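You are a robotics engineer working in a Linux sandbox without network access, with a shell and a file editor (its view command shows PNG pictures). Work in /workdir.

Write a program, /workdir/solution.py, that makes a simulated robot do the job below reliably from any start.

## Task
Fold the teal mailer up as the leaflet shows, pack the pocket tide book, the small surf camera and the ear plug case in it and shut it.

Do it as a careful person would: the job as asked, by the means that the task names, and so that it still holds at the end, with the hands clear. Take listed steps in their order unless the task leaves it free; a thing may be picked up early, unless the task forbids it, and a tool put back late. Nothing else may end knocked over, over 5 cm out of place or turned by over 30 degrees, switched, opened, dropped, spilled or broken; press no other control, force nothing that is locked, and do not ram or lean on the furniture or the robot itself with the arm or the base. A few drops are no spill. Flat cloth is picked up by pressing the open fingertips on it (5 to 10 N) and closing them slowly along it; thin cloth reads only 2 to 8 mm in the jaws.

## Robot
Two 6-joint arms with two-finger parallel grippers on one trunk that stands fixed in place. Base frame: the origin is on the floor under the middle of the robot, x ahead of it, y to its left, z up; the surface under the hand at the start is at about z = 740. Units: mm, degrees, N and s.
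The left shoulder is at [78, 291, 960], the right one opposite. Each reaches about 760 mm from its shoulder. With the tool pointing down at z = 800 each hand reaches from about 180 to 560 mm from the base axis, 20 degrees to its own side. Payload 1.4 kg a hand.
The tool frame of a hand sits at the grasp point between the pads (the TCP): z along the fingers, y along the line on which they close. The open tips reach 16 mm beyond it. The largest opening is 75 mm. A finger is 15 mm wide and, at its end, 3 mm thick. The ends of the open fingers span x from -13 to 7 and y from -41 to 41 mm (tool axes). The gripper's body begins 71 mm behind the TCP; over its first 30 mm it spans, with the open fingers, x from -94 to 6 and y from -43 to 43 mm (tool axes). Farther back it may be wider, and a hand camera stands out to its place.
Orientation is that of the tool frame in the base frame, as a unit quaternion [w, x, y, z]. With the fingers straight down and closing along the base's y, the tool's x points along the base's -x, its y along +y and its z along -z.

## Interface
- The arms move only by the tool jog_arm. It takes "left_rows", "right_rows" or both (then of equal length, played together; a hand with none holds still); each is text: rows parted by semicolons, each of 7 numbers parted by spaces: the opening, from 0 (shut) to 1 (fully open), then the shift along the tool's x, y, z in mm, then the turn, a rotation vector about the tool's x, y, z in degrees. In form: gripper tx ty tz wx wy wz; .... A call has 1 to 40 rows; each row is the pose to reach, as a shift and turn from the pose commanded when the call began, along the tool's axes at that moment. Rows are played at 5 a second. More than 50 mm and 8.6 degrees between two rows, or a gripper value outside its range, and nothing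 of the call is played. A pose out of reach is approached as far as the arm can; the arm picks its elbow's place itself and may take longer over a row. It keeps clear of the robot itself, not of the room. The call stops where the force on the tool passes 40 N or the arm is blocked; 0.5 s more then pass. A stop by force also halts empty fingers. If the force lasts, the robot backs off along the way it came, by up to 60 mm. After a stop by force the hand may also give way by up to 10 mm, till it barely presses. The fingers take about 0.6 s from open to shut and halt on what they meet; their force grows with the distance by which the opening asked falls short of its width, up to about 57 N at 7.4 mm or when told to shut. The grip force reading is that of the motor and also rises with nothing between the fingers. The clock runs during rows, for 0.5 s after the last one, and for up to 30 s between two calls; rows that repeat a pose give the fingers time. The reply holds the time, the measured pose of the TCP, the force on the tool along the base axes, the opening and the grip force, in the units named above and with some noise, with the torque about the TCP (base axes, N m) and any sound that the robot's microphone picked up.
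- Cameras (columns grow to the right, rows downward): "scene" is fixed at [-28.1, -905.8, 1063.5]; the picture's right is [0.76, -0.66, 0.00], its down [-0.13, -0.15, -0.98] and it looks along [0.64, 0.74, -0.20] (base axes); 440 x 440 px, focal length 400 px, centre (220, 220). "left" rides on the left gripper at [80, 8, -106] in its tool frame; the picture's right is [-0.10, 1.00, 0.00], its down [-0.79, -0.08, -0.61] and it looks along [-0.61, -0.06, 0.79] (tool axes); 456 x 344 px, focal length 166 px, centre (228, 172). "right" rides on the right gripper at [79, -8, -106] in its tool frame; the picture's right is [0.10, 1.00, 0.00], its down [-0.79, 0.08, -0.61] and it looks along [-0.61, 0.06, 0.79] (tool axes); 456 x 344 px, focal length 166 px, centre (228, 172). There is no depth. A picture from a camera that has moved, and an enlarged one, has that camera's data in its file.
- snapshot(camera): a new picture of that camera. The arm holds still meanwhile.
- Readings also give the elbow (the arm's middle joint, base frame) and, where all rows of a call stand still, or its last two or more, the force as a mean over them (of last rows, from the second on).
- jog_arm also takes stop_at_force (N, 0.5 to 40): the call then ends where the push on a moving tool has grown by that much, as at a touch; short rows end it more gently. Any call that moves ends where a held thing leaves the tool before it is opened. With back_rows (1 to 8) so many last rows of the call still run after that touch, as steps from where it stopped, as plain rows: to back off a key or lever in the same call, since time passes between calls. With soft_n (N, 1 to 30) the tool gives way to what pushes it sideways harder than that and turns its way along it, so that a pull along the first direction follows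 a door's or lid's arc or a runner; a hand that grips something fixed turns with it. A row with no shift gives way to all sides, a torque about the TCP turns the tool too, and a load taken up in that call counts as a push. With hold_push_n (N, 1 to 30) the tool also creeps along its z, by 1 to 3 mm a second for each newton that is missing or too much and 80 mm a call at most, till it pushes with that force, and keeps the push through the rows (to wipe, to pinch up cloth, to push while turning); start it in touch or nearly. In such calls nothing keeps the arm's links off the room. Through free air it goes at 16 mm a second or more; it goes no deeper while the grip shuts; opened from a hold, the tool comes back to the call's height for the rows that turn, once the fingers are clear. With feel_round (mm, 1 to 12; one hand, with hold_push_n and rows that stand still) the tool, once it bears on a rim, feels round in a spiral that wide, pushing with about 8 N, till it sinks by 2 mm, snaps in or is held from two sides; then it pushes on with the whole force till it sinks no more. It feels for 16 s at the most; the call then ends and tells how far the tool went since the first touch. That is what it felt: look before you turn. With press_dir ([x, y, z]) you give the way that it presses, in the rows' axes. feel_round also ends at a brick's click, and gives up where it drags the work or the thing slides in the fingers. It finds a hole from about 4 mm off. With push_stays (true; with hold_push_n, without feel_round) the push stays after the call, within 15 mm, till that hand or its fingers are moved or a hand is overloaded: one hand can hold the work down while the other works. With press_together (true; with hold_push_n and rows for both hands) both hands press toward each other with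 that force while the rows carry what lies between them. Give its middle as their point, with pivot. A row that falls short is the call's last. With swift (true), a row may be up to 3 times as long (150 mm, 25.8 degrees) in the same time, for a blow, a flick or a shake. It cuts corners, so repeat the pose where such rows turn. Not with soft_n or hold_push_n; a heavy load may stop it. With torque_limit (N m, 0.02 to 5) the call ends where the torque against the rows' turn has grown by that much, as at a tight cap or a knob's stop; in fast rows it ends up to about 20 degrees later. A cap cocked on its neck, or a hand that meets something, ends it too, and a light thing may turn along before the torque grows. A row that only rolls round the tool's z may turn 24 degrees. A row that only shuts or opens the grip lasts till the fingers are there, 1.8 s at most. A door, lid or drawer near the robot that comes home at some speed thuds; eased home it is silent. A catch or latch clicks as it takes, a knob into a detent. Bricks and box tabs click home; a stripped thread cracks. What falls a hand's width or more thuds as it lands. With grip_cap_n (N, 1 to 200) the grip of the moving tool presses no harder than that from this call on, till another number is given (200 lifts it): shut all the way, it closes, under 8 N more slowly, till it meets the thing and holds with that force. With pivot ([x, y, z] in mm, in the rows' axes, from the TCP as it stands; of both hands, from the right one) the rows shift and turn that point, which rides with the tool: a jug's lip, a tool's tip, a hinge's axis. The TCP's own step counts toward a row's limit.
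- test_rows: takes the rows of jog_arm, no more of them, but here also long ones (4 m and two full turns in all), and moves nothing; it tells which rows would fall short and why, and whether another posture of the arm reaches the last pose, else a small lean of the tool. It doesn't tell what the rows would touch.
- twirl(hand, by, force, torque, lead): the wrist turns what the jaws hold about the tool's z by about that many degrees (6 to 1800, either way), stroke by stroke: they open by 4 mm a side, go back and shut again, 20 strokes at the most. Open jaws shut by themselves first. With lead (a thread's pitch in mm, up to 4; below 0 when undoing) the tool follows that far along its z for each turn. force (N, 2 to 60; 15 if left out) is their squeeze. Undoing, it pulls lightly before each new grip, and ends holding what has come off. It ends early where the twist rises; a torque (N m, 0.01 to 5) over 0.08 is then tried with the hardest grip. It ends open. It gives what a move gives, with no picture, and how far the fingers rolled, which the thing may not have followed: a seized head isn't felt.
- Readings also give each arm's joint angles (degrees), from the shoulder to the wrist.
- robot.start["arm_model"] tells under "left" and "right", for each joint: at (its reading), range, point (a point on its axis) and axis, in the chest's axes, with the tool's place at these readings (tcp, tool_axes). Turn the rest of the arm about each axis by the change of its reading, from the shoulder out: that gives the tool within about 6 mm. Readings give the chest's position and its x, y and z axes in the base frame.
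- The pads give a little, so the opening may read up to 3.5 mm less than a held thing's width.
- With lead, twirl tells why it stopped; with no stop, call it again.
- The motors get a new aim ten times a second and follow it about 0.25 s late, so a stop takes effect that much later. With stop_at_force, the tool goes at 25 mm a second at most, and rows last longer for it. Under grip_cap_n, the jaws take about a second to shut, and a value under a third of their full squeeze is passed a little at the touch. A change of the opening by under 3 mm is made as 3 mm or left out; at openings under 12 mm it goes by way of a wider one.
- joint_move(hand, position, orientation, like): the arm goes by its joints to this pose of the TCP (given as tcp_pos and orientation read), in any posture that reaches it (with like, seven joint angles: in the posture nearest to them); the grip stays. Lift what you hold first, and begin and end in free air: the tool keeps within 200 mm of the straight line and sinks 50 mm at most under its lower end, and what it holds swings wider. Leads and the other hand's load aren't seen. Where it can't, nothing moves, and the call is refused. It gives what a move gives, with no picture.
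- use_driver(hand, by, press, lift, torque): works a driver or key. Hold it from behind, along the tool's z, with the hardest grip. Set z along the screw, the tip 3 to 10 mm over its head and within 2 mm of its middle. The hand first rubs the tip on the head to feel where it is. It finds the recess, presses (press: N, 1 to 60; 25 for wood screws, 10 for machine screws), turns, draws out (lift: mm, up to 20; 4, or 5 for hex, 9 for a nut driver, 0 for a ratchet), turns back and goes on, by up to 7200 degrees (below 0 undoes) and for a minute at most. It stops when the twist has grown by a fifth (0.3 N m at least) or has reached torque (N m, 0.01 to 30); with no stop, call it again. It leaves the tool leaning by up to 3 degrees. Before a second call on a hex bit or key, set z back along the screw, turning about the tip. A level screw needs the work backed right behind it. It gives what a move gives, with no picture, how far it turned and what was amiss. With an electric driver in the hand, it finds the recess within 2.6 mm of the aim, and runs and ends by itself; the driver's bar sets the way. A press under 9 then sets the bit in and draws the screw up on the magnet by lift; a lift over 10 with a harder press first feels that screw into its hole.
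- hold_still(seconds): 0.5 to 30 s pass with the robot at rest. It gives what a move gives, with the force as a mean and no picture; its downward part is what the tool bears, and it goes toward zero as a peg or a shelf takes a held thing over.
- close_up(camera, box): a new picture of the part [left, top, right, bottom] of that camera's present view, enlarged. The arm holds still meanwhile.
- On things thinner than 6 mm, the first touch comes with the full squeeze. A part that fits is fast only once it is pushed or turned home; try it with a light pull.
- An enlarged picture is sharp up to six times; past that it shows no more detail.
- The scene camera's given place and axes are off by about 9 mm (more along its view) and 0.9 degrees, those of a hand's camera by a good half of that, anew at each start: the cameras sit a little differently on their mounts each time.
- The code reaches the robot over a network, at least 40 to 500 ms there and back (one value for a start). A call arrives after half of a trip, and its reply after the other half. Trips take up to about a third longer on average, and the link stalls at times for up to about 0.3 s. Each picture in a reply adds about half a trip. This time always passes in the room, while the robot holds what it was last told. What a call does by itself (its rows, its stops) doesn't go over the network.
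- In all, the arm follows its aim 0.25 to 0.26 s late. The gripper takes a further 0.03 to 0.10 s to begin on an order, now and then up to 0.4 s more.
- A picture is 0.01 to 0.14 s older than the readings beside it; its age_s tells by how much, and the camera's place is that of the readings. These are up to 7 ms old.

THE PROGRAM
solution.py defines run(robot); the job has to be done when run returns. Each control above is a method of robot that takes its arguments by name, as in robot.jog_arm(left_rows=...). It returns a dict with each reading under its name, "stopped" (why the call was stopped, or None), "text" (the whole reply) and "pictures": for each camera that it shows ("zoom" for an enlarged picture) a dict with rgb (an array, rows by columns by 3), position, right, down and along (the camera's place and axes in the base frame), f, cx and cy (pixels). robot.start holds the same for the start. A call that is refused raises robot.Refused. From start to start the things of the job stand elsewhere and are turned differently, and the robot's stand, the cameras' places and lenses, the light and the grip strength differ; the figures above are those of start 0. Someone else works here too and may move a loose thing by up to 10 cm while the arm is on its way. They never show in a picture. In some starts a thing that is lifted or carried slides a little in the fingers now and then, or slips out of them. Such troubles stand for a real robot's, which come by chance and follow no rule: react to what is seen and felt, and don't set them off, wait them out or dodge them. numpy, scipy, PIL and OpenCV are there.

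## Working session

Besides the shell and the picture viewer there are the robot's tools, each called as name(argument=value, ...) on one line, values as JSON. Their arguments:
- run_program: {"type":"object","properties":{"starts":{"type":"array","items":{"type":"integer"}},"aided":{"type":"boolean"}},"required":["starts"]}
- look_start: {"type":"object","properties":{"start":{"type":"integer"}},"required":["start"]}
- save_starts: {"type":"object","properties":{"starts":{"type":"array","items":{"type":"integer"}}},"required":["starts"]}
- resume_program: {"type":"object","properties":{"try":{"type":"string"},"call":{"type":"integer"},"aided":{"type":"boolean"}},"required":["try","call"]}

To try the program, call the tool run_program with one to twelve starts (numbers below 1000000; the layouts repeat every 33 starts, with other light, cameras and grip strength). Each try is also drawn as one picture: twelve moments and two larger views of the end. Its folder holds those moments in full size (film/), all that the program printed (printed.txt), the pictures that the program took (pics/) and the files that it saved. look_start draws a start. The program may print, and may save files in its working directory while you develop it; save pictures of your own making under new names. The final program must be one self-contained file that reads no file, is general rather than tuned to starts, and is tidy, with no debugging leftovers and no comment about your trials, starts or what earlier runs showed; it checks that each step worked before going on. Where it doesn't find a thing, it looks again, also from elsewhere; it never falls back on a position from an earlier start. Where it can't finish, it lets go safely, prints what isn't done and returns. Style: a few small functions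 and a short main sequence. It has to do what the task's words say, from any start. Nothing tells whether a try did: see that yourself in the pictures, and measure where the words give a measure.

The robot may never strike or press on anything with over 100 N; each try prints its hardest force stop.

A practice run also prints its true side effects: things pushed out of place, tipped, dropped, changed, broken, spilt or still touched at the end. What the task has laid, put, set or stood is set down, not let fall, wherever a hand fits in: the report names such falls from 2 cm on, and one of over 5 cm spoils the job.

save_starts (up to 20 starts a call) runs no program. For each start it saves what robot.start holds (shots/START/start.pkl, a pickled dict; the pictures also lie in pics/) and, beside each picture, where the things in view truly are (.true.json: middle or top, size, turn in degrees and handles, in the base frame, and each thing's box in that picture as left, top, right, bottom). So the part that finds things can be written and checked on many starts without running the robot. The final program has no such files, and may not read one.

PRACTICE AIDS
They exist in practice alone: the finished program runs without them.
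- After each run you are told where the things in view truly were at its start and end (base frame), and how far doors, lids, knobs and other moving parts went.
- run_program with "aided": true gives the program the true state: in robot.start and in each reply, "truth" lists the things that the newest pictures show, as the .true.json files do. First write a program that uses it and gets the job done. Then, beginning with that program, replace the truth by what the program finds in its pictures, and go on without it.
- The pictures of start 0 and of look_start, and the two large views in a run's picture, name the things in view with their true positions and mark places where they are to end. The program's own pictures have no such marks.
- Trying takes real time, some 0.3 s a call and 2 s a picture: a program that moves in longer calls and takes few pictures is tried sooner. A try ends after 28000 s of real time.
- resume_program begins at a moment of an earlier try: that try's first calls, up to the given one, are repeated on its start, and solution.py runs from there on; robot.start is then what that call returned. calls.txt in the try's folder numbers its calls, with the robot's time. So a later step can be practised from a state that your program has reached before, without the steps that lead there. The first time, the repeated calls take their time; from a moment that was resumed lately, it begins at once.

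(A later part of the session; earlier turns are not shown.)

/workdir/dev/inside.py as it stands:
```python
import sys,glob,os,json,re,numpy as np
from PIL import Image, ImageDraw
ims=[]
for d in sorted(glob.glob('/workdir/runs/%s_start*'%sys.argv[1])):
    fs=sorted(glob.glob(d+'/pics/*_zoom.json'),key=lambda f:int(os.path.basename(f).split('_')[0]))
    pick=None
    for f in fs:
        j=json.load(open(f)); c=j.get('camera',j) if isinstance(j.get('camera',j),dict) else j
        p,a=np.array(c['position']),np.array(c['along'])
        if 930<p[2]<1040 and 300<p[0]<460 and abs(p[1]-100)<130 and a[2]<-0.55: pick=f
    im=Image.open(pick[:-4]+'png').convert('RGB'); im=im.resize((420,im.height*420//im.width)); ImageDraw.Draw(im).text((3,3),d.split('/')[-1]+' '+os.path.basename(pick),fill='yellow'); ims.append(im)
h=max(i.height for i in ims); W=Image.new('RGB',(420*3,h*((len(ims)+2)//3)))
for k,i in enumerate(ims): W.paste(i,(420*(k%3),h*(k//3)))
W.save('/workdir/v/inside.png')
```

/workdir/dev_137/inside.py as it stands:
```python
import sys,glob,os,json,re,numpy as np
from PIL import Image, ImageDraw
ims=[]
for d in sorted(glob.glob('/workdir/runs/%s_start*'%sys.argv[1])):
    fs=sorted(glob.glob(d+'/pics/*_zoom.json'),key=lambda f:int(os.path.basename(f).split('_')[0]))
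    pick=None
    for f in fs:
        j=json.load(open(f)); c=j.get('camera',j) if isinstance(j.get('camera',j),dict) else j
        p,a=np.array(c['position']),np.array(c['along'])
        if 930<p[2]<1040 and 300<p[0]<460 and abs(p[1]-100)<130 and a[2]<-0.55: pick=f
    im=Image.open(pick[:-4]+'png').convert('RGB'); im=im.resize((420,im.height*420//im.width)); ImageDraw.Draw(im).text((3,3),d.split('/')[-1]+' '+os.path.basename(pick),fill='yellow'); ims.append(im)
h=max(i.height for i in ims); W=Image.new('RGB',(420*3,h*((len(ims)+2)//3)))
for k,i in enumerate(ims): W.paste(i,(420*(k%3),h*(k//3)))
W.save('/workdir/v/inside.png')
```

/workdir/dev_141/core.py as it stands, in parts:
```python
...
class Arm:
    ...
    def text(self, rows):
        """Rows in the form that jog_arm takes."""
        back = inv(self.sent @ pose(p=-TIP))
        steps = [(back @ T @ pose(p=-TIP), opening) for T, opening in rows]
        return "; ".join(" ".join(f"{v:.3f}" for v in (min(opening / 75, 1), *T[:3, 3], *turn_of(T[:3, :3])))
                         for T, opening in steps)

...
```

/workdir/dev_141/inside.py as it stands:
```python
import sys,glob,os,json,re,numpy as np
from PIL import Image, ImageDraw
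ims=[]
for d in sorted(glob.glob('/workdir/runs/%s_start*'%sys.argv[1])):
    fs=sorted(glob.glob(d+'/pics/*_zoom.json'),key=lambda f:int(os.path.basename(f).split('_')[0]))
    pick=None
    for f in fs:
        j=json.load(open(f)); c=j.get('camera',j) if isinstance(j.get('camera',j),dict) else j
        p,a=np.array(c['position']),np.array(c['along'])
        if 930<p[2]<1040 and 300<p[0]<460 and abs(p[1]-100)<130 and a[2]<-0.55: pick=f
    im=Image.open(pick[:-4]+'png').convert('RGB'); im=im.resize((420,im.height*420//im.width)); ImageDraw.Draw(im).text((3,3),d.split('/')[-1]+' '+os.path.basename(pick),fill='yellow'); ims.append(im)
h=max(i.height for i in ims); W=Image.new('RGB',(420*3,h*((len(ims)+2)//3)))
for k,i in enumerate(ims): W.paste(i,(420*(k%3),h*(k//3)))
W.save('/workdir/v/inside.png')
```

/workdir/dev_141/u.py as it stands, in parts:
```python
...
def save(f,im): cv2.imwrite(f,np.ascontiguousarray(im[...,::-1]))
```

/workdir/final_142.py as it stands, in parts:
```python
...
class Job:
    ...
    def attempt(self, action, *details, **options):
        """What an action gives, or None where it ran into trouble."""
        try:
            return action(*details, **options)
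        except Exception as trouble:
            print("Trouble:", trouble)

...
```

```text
truly, parts that move: teal mailer right inner wall turns from 90 (shut) to 0 (open) degrees: -0 at the start, -0 to 108.5 on the way, 89.3 at the end; teal mailer right front ear turns from 90 (shut) to 0 (open) degrees: -0 at the start, -10.7 to 155.9 on the way, 89.5 at the end; teal mailer right wall top turns from 90 (shut) to 0 (open) degrees: -0 at the start, -0 to 98.7 on the way, 90.1 at the end; teal mailer right back ear turns from 90 (shut) to 0 (open) degrees: 0 at the start, -29.5 to 150.5 on the way, 89.5 at the end; teal mailer front wall turns from 90 (shut) to 0 (open) degrees: 0 at the start, 0 to 141.6 on the way, 89.3 at the end; teal mailer right outer wall turns from 90 (shut) to 0 (open) degrees: -0 at the start, -0 to 90.4 on the way, 89.6 at the end; teal mailer right lid wing turns from 90 (shut) to 0 (open) degrees: 0 at the start, -0.1 to 149 on the way, 89 at the end; teal mailer left front ear turns from 90 (shut) to 0 (open) degrees: -0 at the start, -10.7 to 154.1 on the way, 89.5 at the end
The mailer is folded, packed and shut.

start 512: the program ran to its end; ended at 1438 s after 807 calls; force stops 0; side effects: none; picture: runs/142_start512/film.png
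truly, at the start (base frame, mm): teal mailer middle [481.0, 127.0, 741.0], turned 56.0 degrees; pocket tide book middle [412.0, 414.0, 748.0], turned 90.0 degrees; teal mailer inside top [477.0, 130.0, 743.0], turned 56.0 degrees; small surf camera middle [314.0, -170.0, 752.0], turned -21.0 degrees; ear plug case middle [472.0, 564.0, 749.0], turned 165.0 degrees; teal mailer left inner wall middle [374.0, -32.0, 741.0], turned to 0.0 degrees (shut 90.0, open 0.0); teal mailer left back ear middle [349.0, 82.0, 741.0], turned to 0.0 degrees (shut 90.0, open 0.0); teal mailer left wall top middle [393.0, -3.0, 741.0], turned to 0.0 degrees (shut 90.0, open 0.0); teal mailer right lid wing middle [396.0, 307.0, 741.0], turned to 0.0 degrees (shut 90.0, open 0.0); teal mailer left outer wall middle [413.0, 26.0, 741.0], turned to -0.0 degrees (shut 90.0, open 0.0); teal mailer left lid wing middle [282.0, 136.0, 741.0], turned to 0.0 degrees (shut 90.0, open 0.0); teal mailer tuck flap middle [273.0, 266.0, 741.0], turned to -0.0 degrees (shut 90.0, open 0.0); teal mailer lid middle [340.0, 222.0, 741.0], turned to -0.0 degrees (shut 90.0, open 0.0); teal mailer right back ear middle [472.0, 267.0, 741.0], turned to 0.0 degrees (shut 90.0, open 0.0); teal mailer left front ear middle [489.0, -12.0, 741.0], turned to -0.0 degrees (shut 90.0, open 0.0); teal mailer back wall middle [409.0, 175.0, 741.0], turned to -0.0 degrees (shut 90.0, open 0.0)
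truly, at the end (base frame, mm): teal mailer middle [458.0, 116.0, 741.0], turned -95.0 degrees; teal mailer inside top [462.0, 116.0, 743.0], turned -95.0 degrees; small surf camera middle [440.0, 146.0, 755.0], turned -93.0 degrees; teal mailer left wall top middle [465.0, 204.0, 805.0], turned to 88.8 degrees (shut 90.0, open 0.0); teal mailer left front ear middle [435.0, 206.0, 772.0], turned to 89.5 degrees (shut 90.0, open 0.0); teal mailer left outer wall middle [466.0, 207.0, 773.0], turned to 89.6 degrees (shut 90.0, open 0.0); teal mailer left inner wall middle [465.0, 200.0, 774.0], turned to 90.6 degrees (shut 90.0, open 0.0); teal mailer left back ear middle [495.0, 201.0, 771.0], turned to 89.5 degrees (shut 90.0, open 0.0); teal mailer front wall middle [403.0, 121.0, 773.0], turned to 89.2 degrees (shut 90.0, open 0.0); teal mailer tuck flap middle [406.0, 121.0, 772.0], turned to 88.2 degrees (shut 90.0, open 0.0); teal mailer lid middle [458.0, 116.0, 802.0], turned to 91.4 degrees (shut 90.0, open 0.0); teal mailer back wall middle [511.0, 112.0, 773.0], turned to 91.2 degrees (shut 90.0, open 0.0); leaflet middle [697.0, -345.0, 873.0], turned -87.0 degrees; teal mailer right wall top middle [450.0, 29.0, 805.0], turned to 85.7 degrees (shut 90.0, open 0.0); teal mailer right front ear middle [420.0, 32.0, 772.0], turned to 89.5 degrees (shut 90.0, open 0.0); teal mailer right lid wing middle [452.0, 38.0, 779.0], turned to 92.8 degrees (shut 90.0, open 0.0)
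truly, parts that move: teal mailer left inner wall turns from 90 (shut) to 0 (open) degrees: 0 at the start, 0 to 109.7 on the way, 90.6 at the end; teal mailer left back ear turns from 90 (shut) to 0 (open) degrees: 0 at the start, -39.9 to 153.7 on the way, 89.5 at the end; teal mailer left wall top turns from 90 (shut) to 0 (open) degrees: 0 at the start, -0.1 to 99.5 on the way, 88.8 at the end; teal mailer right lid wing turns from 90 (shut) to 0 (open) degrees: 0 at the start, -0.1 to 156.2 on the way, 92.8 at the end; teal mailer left outer wall turns from 90 (shut) to 0 (open) degrees: -0 at the start, -0 to 90.4 on the way, 89.6 at the end; teal mailer left lid wing turns from 90 (shut) to 0 (open) degrees: 0 at the start, 0 to 157.7 on the way, 91.9 at the end; teal mailer tuck flap turns from 90 (shut) to 0 (open) degrees: -0 at the start, -0.7 to 128.6 on the way, 88.2 at the end; teal mailer lid turns from 90 (shut) to 0 (open) degrees: -0 at the start, -6.1 to 91.4 on the way, 91.4 at the end
The mailer is folded, packed and shut.
```

```bash
cd /workdir
python3 dev/inside.py 142; cat runs/142_start503/calls.txt | cut -c1-150 | sed -n '1,5p'; ls runs/142_start503 | head; ls runs/142_start503/pics | wc -l
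```

```text
1 1.1 s joint_move
2 2.3 s hold_still
3 4.1 s joint_move
4 5.3 s hold_still
5 6.5 s joint_move
calls.txt
film
film.png
pics
printed.txt
solution.py
220
```

View /workdir/v/inside.png

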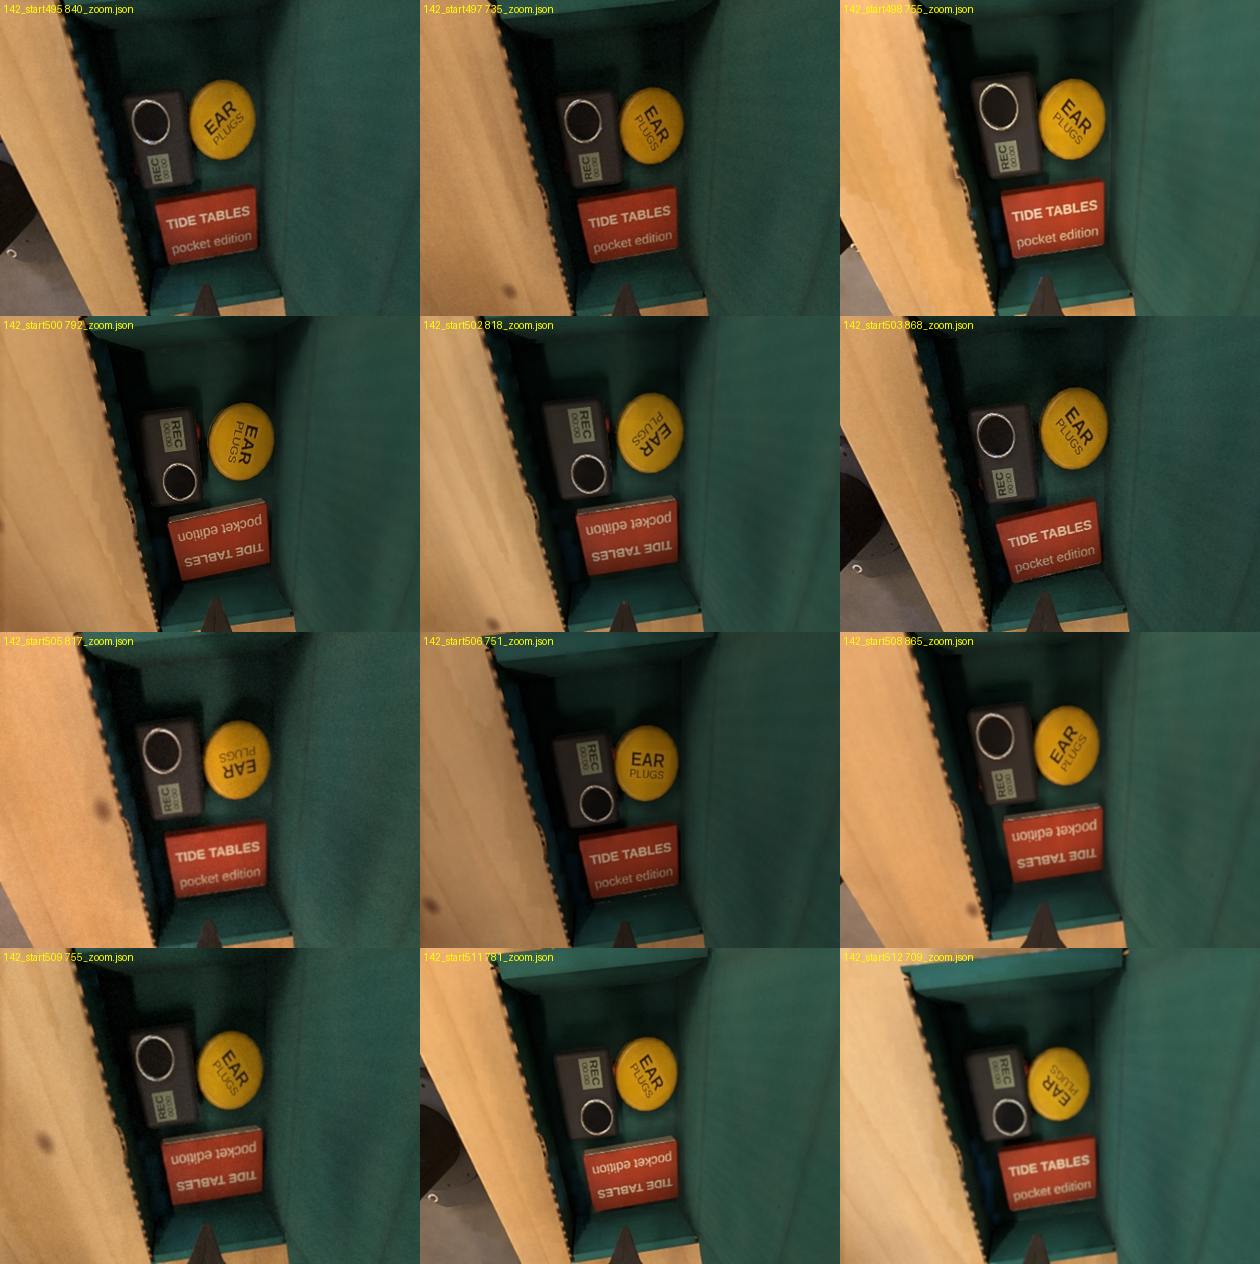

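View /workdir/runs/142_start503/film.png

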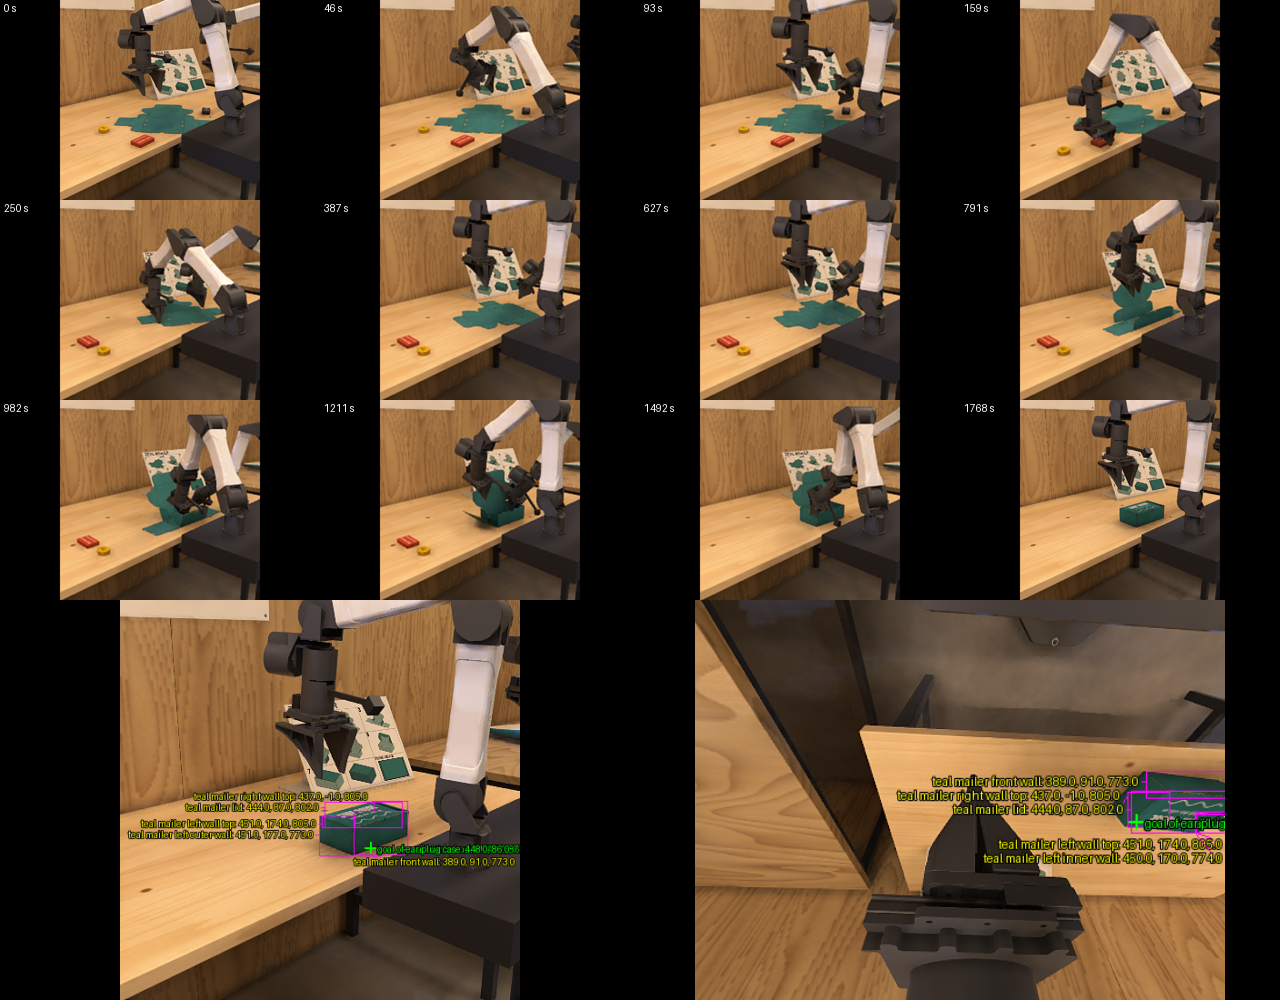

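```bash
cd /workdir; sed -n '/^class Station/,/^def fold_front/p' dev/fold.py; grep -l "AGAIN loosening" runs/*/log.txt 2>/dev/null | tail -20; grep -l "loosening" runs/*/printed.txt | tail -20
```

```text
class Station:
    """A frame under the middle of the mailer's floor, with its axes about those of the robot."""

    def __init__(self, mailer):
        self.frame = mailer.frame @ pose(turn(-90 * round(mailer["yaw"] / 90) * Z))

    def hand(self, arm, at, lean=0, pitch=0, roll=0, yaw=0):
        return self.frame @ pose(turn(yaw * Z) @ slanted(arm.side, lean, pitch, roll), at)

    def way(self, direction):
        return self.frame[:3, :3] @ direction

    def shifted(self, by):
        other = copy.copy(self)
        other.frame = self.frame @ pose(p=by)
        return other


def raised(T, height):
    return pose(p=height * Z) @ T


def ray(side, angle):
    """The direction of a flap that lay out to this side and is folded up by the angle."""
    return vec(0, side * np.cos(np.radians(angle)), np.sin(np.radians(angle)))


def press(arm, T, force, opening=0):
    """Come down on the board or the table, gently, and push on it."""
    arm.move((raised(T, 10), opening), rest=0)
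    play({arm: arm.plan([(T, opening, -2 * Z)], 18) + arm.plan([(T, opening, force * Z), (T, opening, force)], 40)})
    note('  touch', arm.name, force[2], '%.1f' % (apply(arm.at, [(x, y * (opening / 2 + 2), 0) for x in (-5, 4.5) for y in (1, -1)])[:, 2].min() - TABLE))


def touch(arm, T, force, opening=0, above=60):
    """Go above a place and press on it."""
    arm.jump(raised(T, above))
    press(arm, T, force, opening)


def lift(arm, height=70):
    arm.move(raised(arm.aim, 10), raised(arm.aim, height), speed=100, rest=0)


def get_under(arm, station, x, edge, opening=30):
    """Push the outer finger against a flat flap's edge, and twist its corner in under it."""
    arm.bearing, push = vec(0, arm.side * opening / 2, 0), station.way(-7.5 * arm.side * Y)

    def pad(y, z, lean=12, pitch=-4, yaw=-6):
        return station.hand(arm, (x, arm.side * y, z), lean, pitch, 0, arm.side * yaw) @ pose(p=-arm.bearing)

    touch(arm, pad(edge + 9, 1), -5 * Z, opening, 40)
    felt = apply(arm.at, arm.bearing)[2] - TABLE
    arm.move((pad(edge, felt - 4), opening, push - 3 * Z), speed=30)
    arm.move(*[(pad(edge, felt - 2, *slant), opening, push + 2 * Z) for slant in ((), (22, 27, 0), (45, 28, 15))], speed=55)
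    arm.move((pad(edge - 15, felt + 6, 48, 10, 5), opening, Z), speed=60)


def sweep(arm, station, x, crease, path, opening=0, lean=50, speed=80):
    """Take the outer finger's end along (angle, radius, force) about a crease."""
    arm.bearing = vec(0, arm.side * opening / 2, 0)
    hinge = vec(x, arm.side * crease, BOARD / 2)
    arm.move(*[(station.hand(arm, hinge + radius * ray(arm.side, angle), lean) @ pose(p=-arm.bearing),
                opening, station.way(force * ray(arm.side, angle + 90))) for angle, radius, force in path], speed=speed)


def backed(T, distance):
    return T @ pose(p=-distance * Z)


def hold_floor(arm, station, force=14):
    """Press on the floor between the standing walls."""
    T = station.hand(arm, (-10, arm.side * 12, 4), 16, 25)
    arm.jump(station.hand(arm, (-70, arm.side * 190, 150), 22, 25))
    arm.move((raised(T, 100), 0), (raised(T, 40), 0), speed=160, rest=0)
    press(arm, T, -force * Z)


def break_front(arm, holder, station):
    """Hold the front wall down and lift the rest of the blank, so that the wall then stands off the table."""
    touch(holder, station.hand(holder, (0, -72, 4), 58), vec(0, 1, -15))
    get_under(arm, station, 0, 279)
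    sweep(arm, station, 0, -54, [(a, 313, 1) for a in range(8, 57, 4)], 30, speed=100)
    arm.wait(2)
    sweep(arm, station, 0, -54, [(a, 313, 0) for a in (48, 40, 32, 24)], 30, speed=100)
    lift(holder)
    sweep(arm, station, 0, -54, [(16, 313, 0), (8, 315, 0), (4, 322, 0), (4, 360, 0)], 30)
    lift(arm)
    park(holder)


def fold_back(arm, holder, station, angle):
    """Raise the lid and with it the back wall, and bend that far enough past square that it stays up."""
    touch(holder, station.hand(holder, (0, -25, 4), 58), vec(0, 1, -15))
    if angle < 12:
        get_under(arm, station, 0, 279)
        sweep(arm, station, 0, 54, [(a, 205, 1.5) for a in range(10, 51, 5)], 30)
        sweep(arm, station, 0, 54, [(35, 207, 0), (20, 210, 0), (12, 250, 0)], 30)
    else:
        arm.jump(station.hand(arm, (0, 310, 90), 50))
    sweep(arm, station, 0, 54, [(12, 250, 0), (12, 250, 0), (10, 200, 0)])
    sweep(arm, station, 0, 54, [(a, 200, 1.5) for a in range(20, 81, 10)] + [(80, 150, 2), (80, 100, 3), (85, 55, 4)]
          + [(a, 52, 5) for a in range(95, 166, 10)])
    arm.wait(10)
    sweep(arm, station, 0, 54, [(a, 52, 0) for a in (150, 120, 90, 60)] + [(45, 150, 0)])
    lift(holder)
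    park(arm)


def fold_front(arm, holder, station, depth):
runs/135_start305/log.txt
runs/139_start402/log.txt
runs/125_start86/printed.txt
runs/134_start318/printed.txt
runs/137_start338/printed.txt
runs/142_start503/printed.txt
```

```bash
cd /workdir; ls runs/142_start503/pics/*.png | sed 's/.*\///' | tr '\n' ' '; echo; awk '$2>380 && $2<700' runs/142_start503/calls.txt | awk '{printf "%s:%s:%s ", $1,int($2),substr($4,1,5)}'
```

```text
000_left.png 000_right.png 000_scene.png 008_left.png 012_left.png 016_left.png 020_right.png 024_right.png 028_right.png 033_zoom.png 034_left.png 038_zoom.png 039_left.png 043_zoom.png 044_left.png 047_zoom.png 048_left.png 052_zoom.png 053_left.png 057_zoom.png 058_left.png 061_zoom.png 062_left.png 066_zoom.png 067_left.png 071_zoom.png 072_left.png 079_zoom.png 080_right.png 084_zoom.png 085_right.png 088_zoom.png 089_right.png 093_zoom.png 094_right.png 098_zoom.png 099_right.png 1003_zoom.png 1007_zoom.png 1013_zoom.png 1017_zoom.png 102_zoom.png 103_right.png 107_zoom.png 108_right.png 112_zoom.png 113_right.png 116_zoom.png 117_right.png 126_zoom.png 148_zoom.png 169_zoom.png 190_left.png 195_right.png 233_left.png 239_right.png 244_left.png 250_right.png 270_left.png 275_right.png 294_left.png 299_right.png 326_zoom.png 331_zoom.png 357_zoom.png 362_zoom.png 388_zoom.png 393_zoom.png 419_zoom.png 424_zoom.png 454_zoom.png 459_zoom.png 485_zoom.png 490_zoom.png 504_zoom.png 509_zoom.png 553_zoom.png 557_zoom.png 563_zoom.png 567_zoom.png 610_zoom.png 614_zoom.png 621_zoom.png 625_zoom.png 652_zoom.png 657_zoom.png 681_zoom.png 686_zoom.png 718_zoom.png 723_zoom.png 755_zoom.png 760_zoom.png 766_zoom.png 783_zoom.png 789_zoom.png 795_zoom.png 802_zoom.png 819_zoom.png 824_zoom.png 831_zoom.png 838_zoom.png 857_zoom.png 862_zoom.png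 868_zoom.png 896_zoom.png 901_zoom.png 931_zoom.png 936_zoom.png 968_zoom.png 973_zoom.png 
258:380:joint 259:382:hold_ 260:382:snaps 261:384:joint 262:385:hold_ 263:387:joint 264:389:hold_ 265:390:jog_a 266:393:jog_a 267:395:joint 268:397:hold_ 269:398:jog_a 270:400:jog_a 271:402:jog_a 272:406:jog_a 273:408:jog_a 274:414:jog_a 275:417:hold_ 276:421:jog_a 277:423:jog_a 278:426:jog_a 279:428:jog_a 280:429:joint 281:430:hold_ 282:432:joint 283:434:hold_ 284:434:close 285:436:joint 286:437:hold_ 287:438:joint 288:440:hold_ 289:441:close 290:442:joint 291:444:hold_ 292:447:joint 293:449:hold_ 294:450:jog_a 295:453:jog_a 296:454:joint 297:456:hold_ 298:457:jog_a 299:460:jog_a 300:462:jog_a 301:466:jog_a 302:468:jog_a 303:474:jog_a 304:477:hold_ 305:480:jog_a 306:483:jog_a 307:486:jog_a 308:488:jog_a 309:489:joint 310:490:hold_ 311:492:joint 312:494:hold_ 313:494:close 314:496:joint 315:497:hold_ 316:499:joint 317:500:hold_ 318:501:close 319:502:joint 320:504:hold_ 321:506:joint 322:508:hold_ 323:510:jog_a 324:512:jog_a 325:514:joint 326:516:hold_ 327:517:jog_a 328:519:jog_a 329:521:jog_a 330:526:jog_a 331:528:jog_a 332:534:jog_a 333:537:hold_ 334:540:jog_a 335:543:jog_a 336:546:jog_a 337:547:jog_a 338:549:joint 339:550:hold_ 340:552:joint 341:554:hold_ 342:554:close 343:556:joint 344:557:hold_ 345:558:joint 346:560:hold_ 347:561:close 348:562:joint 349:564:hold_ 350:566:joint 351:568:hold_ 352:570:jog_a 353:572:jog_a 354:574:joint 355:576:hold_ 356:577:jog_a 357:580:jog_a 358:581:jog_a 359:586:jog_a 360:588:jog_a 361:594:jog_a 362:597:hold_ 363:600:jog_a 364:603:jog_a 365:606:jog_a 366:607:jog_a 367:609:joint 368:610:hold_ 369:611:joint 370:613:hold_ 371:614:close 372:615:joint 373:617:hold_ 374:618:joint 375:620:hold_ 376:620:close 377:622:joint 378:623:hold_ 379:626:joint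 380:628:hold_ 381:630:jog_a 382:632:jog_a 383:634:joint 384:636:hold_ 385:637:jog_a 386:639:jog_a 387:641:jog_a 388:645:jog_a 389:648:jog_a 390:652:jog_a 391:655:jog_a 392:658:jog_a 393:666:jog_a 394:667:jog_a 395:678:hold_ 396:682:jog_a 397:684:jog_a 398:686:joint 399:687:hold_ 400:689:joint 401:690:hold_ 402:692:joint 403:693:hold_ 404:694:close 405:695:joint 406:697:hold_ 407:698:joint 
```

```bash
cd /workdir; python3 - <<'E'
from PIL import Image, ImageDraw
d='runs/142_start503/pics/'
fs=['294_left','299_right','326_zoom','331_zoom','357_zoom','362_zoom','388_zoom','393_zoom','419_zoom','424_zoom']
W=Image.new('RGB',(1368,344*4))
for k,f in enumerate(fs):
    im=Image.open(d+f+'.png').convert('RGB').resize((456,344)); ImageDraw.Draw(im).text((3,3),f,fill='yellow'); W.paste(im,(456*(k%3),344*(k//3)))
W.save('v/l503.png')
E
for f in runs/135_start305 runs/139_start402; do echo == $f; grep -n -B22 "AGAIN loosening" $f/log.txt | cut -c1-220 | tail -24; done; for f in runs/125_start86 runs/134_start318 runs/137_start338; do grep loosening $f/printed.txt; done
```

```text
== runs/135_start305
222-.t664 r[477.2 -50.2 750.9] e[-0.8 -0.3 -3.1] F[-4. -1.  3.] w0
223-.t667 r[477.6 -49.2 746.9] e[-0.4  0.7  2.9] F[-3. -3. 17.] w0
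224-  touch right -15.0 5.1
225-.t672 l[541.8 292.8 783.5] e[ 1.4  2.9 -0.6] F[-6.  0. -1.] w0 H[-3. -2. 18.]
226-.t673 l[540.6 290.1 753.2] e[ 0.2  0.3 -0.9] F[-1.  1.  0.] w30 H[-3. -3. 18.]
227-.t675 l[541.1 290.1 749.2] e[0.8 0.3 5. ] F[ 1.  1. 10.] w30 H[-3. -2. 18.]
228-  touch left -5.0 5.4
229-.t678 l[539.3 276.  751.1] e[ 0.7 -5.   5.9] F[-10.   8.   3.] w31 H[-2. -2. 18.]
230-.t682 l[545.3 282.2 761.2] e[ 1.6 -2.3  6.5] F[2. 7. 2.] w30 H[-3. -2. 18.]
231-.t685 l[539.9 269.7 764.5] e[ 0.8 -0.7  1.2] F[-1. -1.  0.] w30 H[-3. -3. 18.]
232-.t691 l[ 511.   125.9 1014.6] e[-0.9 -4.5  2.2] F[ 0.  0. -2.] w30 H[-2. -2. 18.]
233-.t694 l[ 511.1  125.7 1015. ] e[-0.8 -4.7  2.6] F[ 1. -0. -2.] w30 H[-3. -3. 18.]
234-.t698 l[530.6 240.  878.2] e[-1.8  0.7 -2. ] F[-6. -2.  0.] w30 H[-2. -2. 17.]
235-.t700 r[475.7 -49.  814.5] e[-2.3  0.9  0.5] F[ 4.  0. -2.] w0
236-.t704 l[545.  311.7 775.7] e[-1.   0.4 -2.3] F[ 6.  2. -1.] w30
237-.t706 l[544.7 311.5 845.3] e[-1.3  0.2 -2.7] F[10.  5. -1.] w30
238-.t709 r[ 274.5 -379.4  974.5] e[ 4.5  0.6 -0.5] F[1. 0. 1.] w0
239-.t713 l[ 437.4   53.6 1003.8] e[ 1.1 -4.3 -4.2] F[ 0. -1. -1.] w30
240-.t718 l[269.5 380.7 974.8] e[-0.5  0.7 -0.2] F[ 3. -1.  2.] w30
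241-.t722 r[ 433.9  -13.7 1016.7] e[-2.4  2.4  8.7] F[2. 2. 3.] w0
242-.t726 r[ 269.4 -382.   967.4] e[-0.6 -2.  -7.6] F[ 0.  0. -2.] w0
243- see (491 23 -10) err(-1 0 -0) fr0/1
244:AGAIN loosening the front wall
== runs/139_start402
119-.t302 l[297.1 206.4 744.8] e[-3.7 -0.6  3.3] F[-1.  1.  9.] w0
120-  touch left -3.0 4.7
121-  via right [475.1 -12.6 816.5] [545.1 -12.6 786.5] 35 -10 -1
122-.t305 r[474.5 -11.1 821. ] e[-0.5  1.5  4.5] F[-1. -0.  1.] w0
123-.t308 r[545.6  -8.6 795. ] e[0.5 4.  8.5] F[-5. -3.  0.] w0
124-.t309 r[544.3 -11.7 751.2] e[-0.7  0.9 -0.3] F[-1.  0.  1.] w0
125-.t311 r[543.6 -12.2 749. ] e[-1.4  0.4  7.5] F[0. 1. 9.] w0
126-  touch right -3.0 7.0
127-.t315 l[277.1 154.5 746.7] e[18.1 13.5  5.2] F[3. 7. 8.] w0 r[541.6  30.8 753.4] e[ 0.6 11.8  8.4] F[-5. -3.  3.] w0 M(425 67 -9 t0)
128-.t317 l[253.6 151.1 785.7] e[ 2.6  2.1 -0.8] F[ 0.  0. -2.] w0 r[548.2   8.9 780.6] e[-0.8 -2.1 -5.9] F[ 0.  2. -2.] w0 M(421 65 -7 t0)
129-  via right [362.6 -68.9 849.5] [ 270. -380.  975.] 36 -29 -15
130-.t320 r[362.6 -70.2 845.1] e[ 0.1 -1.3 -4.4] F[ 4.  2. -1.] w0
131-.t322 r[ 269.9 -381.1  969.6] e[-0.1 -1.1 -5.4] F[ 0.  1. -2.] w0
132-.t325 l[ 345.5  115.6 1005.7] e[ 0.5 -1.4 -2.3] F[-1.  0. -1.] w0
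133-.t328 l[271.1 381.  975.1] e[1.1 1.  0.1] F[3. 0. 1.] w0
134-.t331 r[ 343.5   45.  1012.6] e[-1.5  2.   4.6] F[-3. -4. -4.] w0
135-.t334 r[ 271.5 -381.4  974.5] e[ 1.5 -1.4 -0.5] F[ 2. -0.  2.] w0
136- see (413 75 -6) err(2 0 0)
137-OK placing the blank t334
138-.stage 5 334.2
139-.t338 r[448.7 -53.  824. ] e[ 40.8 -56.1  20. ] F[ 1. -1. -2.] w0 M(422 69 -6 t0)
140-TROUBLE loosen_front stopped (right hand): the force on the tool passed its limit at 40 N (the readings are from after the stop); the commanded pose is now the measured one
141:AGAIN loosening the front wall
Not done: placing the blank; loosening the front wall; raising the back wall; raising the front wall; turning the mailer; folding the left ears; folding the right ears; raising the left outer wall; raising the right outer wall; locking the right inner wall; locking the left inner wall; packing the book; packing the case; packing the camera; folding the tuck flap; folding the lid's right wing; folding the lid's left wing; shutting the lid
Not done: finding the mailer; setting the book aside; setting the case aside; setting the camera aside; placing the blank; loosening the front wall; raising the back wall; raising the front wall; turning the mailer; folding the left ears; folding the right ears; raising the left outer wall; raising the right outer wall; locking the right inner wall; locking the left inner wall; packing the book; packing the case; packing the camera; folding the tuck flap; folding the lid's right wing; folding the lid's left wing; shutting the lid
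Step not achieved at attempt 1: loosening the front wall
```

View /workdir/v/l503.png

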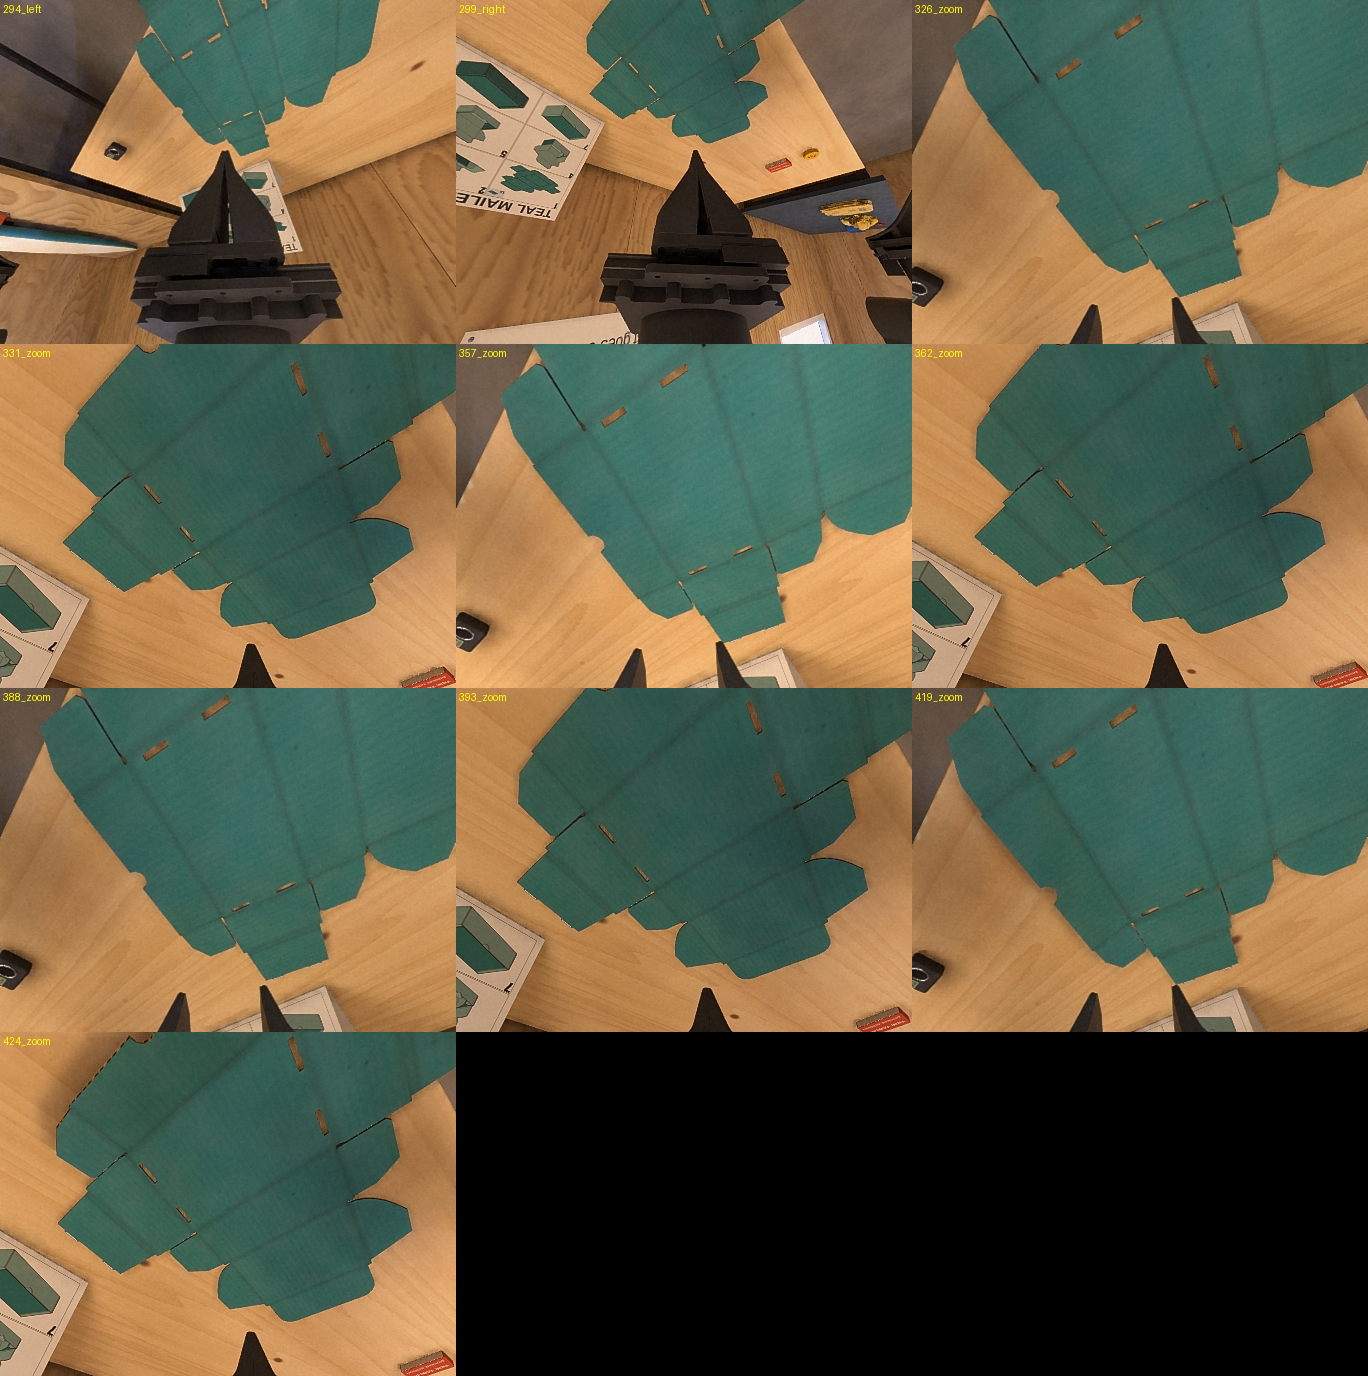

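```bash
cd /workdir/dev; cat mk.sh; grep -n "until" aid.py; ./mk.sh 'until="raising the back wall"'; ls -la ../solution.py
```

```text
#!/bin/sh
# mk.sh "python statements that set CONFIG" [extra file]
cd /workdir/dev; cat core.py model.py vis.py survey.py aid.py fold.py slide.py items.py lid.py stand.py main.py $2 > ../solution.py; printf '%s\nrun = guarded(run)\n' "CONFIG.update($1)" >> ../solution.py; python3 -m py_compile ../solution.py
103:CONFIG = dict(truth=False, resume=None, until=None)
147:        if CONFIG['until'] and step[0].startswith(CONFIG['until']): return
-rw-r--r-- 1 agent agent 94208 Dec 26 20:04 ../solution.py
```

run_program(starts=[503], aided=true)

```text
start 503: the program ran to its end; ended at 440 s after 287 calls; force stops 0; side effects: none; picture: runs/143_start503/film.png
truly, at the start (base frame, mm): teal mailer middle [474.0, 177.0, 741.0], turned -142.0 degrees; pocket tide book middle [391.0, 387.0, 748.0], turned 94.0 degrees; teal mailer inside top [476.0, 174.0, 743.0], turned -142.0 degrees; small surf camera middle [417.0, -70.0, 752.0], turned 123.0 degrees; ear plug case middle [591.0, 426.0, 749.0], turned -5.0 degrees; teal mailer right inner wall middle [323.0, 59.0, 741.0], turned to -0.0 degrees (shut 90.0, open 0.0); teal mailer right wall top middle [350.0, 80.0, 741.0], turned to -0.0 degrees (shut 90.0, open 0.0); teal mailer front wall middle [421.0, 244.0, 741.0], turned to 0.0 degrees (shut 90.0, open 0.0); teal mailer right outer wall middle [377.0, 101.0, 741.0], turned to -0.0 degrees (shut 90.0, open 0.0); teal mailer left front ear middle [509.0, 312.0, 741.0], turned to -0.0 degrees (shut 90.0, open 0.0); teal mailer right front ear middle [334.0, 174.0, 741.0], turned to -0.0 degrees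 (shut 90.0, open 0.0); teal mailer right back ear middle [438.0, 42.0, 741.0], turned to 0.0 degrees (shut 90.0, open 0.0); teal mailer left outer wall middle [570.0, 253.0, 741.0], turned to -0.0 degrees (shut 90.0, open 0.0); teal mailer right lid wing middle [498.0, -20.0, 741.0], turned to 0.0 degrees (shut 90.0, open 0.0); teal mailer left wall top middle [597.0, 274.0, 741.0], turned to 0.0 degrees (shut 90.0, open 0.0); teal mailer left inner wall middle [624.0, 296.0, 741.0], turned to 0.0 degrees (shut 90.0, open 0.0)
truly, at the end (base frame, mm): teal mailer middle [480.0, -2.0, 742.0], turned -11.0 degrees; pocket tide book middle [538.0, 538.0, 748.0], turned -3.0 degrees; teal mailer inside top [481.0, 2.0, 743.0], turned -11.0 degrees; small surf camera middle [395.0, -357.0, 752.0], turned 87.0 degrees; ear plug case middle [430.0, 542.0, 749.0], turned -21.0 degrees; teal mailer left lid wing middle [413.0, 184.0, 742.0], turned to 0.1 degrees (shut 90.0, open 0.0); teal mailer tuck flap middle [529.0, 243.0, 742.0], turned to 1.3 degrees (shut 90.0, open 0.0); teal mailer left back ear middle [388.0, 102.0, 742.0], turned to 0.0 degrees (shut 90.0, open 0.0); teal mailer lid middle [513.0, 164.0, 742.0], turned to 0.1 degrees (shut 90.0, open 0.0); teal mailer left inner wall middle [292.0, 35.0, 742.0], turned to 0.0 degrees (shut 90.0, open 0.0); teal mailer left front ear middle [355.0, -61.0, 753.0], turned to 0.5 degrees (shut 90.0, open 0.0); teal mailer left wall top middle [326.0, 28.0, 742.0], turned to 0.3 degrees (shut 90.0, open 0.0); teal mailer left outer wall middle [360.0, 22.0, 742.0], turned to 0.4 degrees (shut 90.0, open 0.0); teal mailer back wall middle [497.0, 82.0, 742.0], turned to -0.1 degrees (shut 90.0, open 0.0); teal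 mailer front wall middle [464.0, -84.0, 753.0], turned to 21.3 degrees (shut 90.0, open 0.0)
truly, parts that move: teal mailer right inner wall turns from 90 (shut) to 0 (open) degrees: -0 at the start, -0 to -0 on the way, -0 at the end; teal mailer right wall top turns from 90 (shut) to 0 (open) degrees: -0 at the start, -0 to 0.4 on the way, 0.4 at the end; teal mailer front wall turns from 90 (shut) to 0 (open) degrees: 0 at the start, 0 to 44.5 on the way, 21.3 at the end; teal mailer right outer wall turns from 90 (shut) to 0 (open) degrees: -0 at the start, -0 to 2.5 on the way, 0.4 at the end; teal mailer left front ear turns from 90 (shut) to 0 (open) degrees: -0 at the start, -0 to 0.7 on the way, 0.5 at the end; teal mailer right front ear turns from 90 (shut) to 0 (open) degrees: -0 at the start, -0 to 0.3 on the way, 0.2 at the end; teal mailer right back ear turns from 90 (shut) to 0 (open) degrees: 0 at the start, 0 to 0.1 on the way, 0.1 at the end; teal mailer left outer wall turns from 90 (shut) to 0 (open) degrees: -0 at the start, -0 to 2.5 on the way, 0.4 at the end
The mailer is folded, packed and shut.
```

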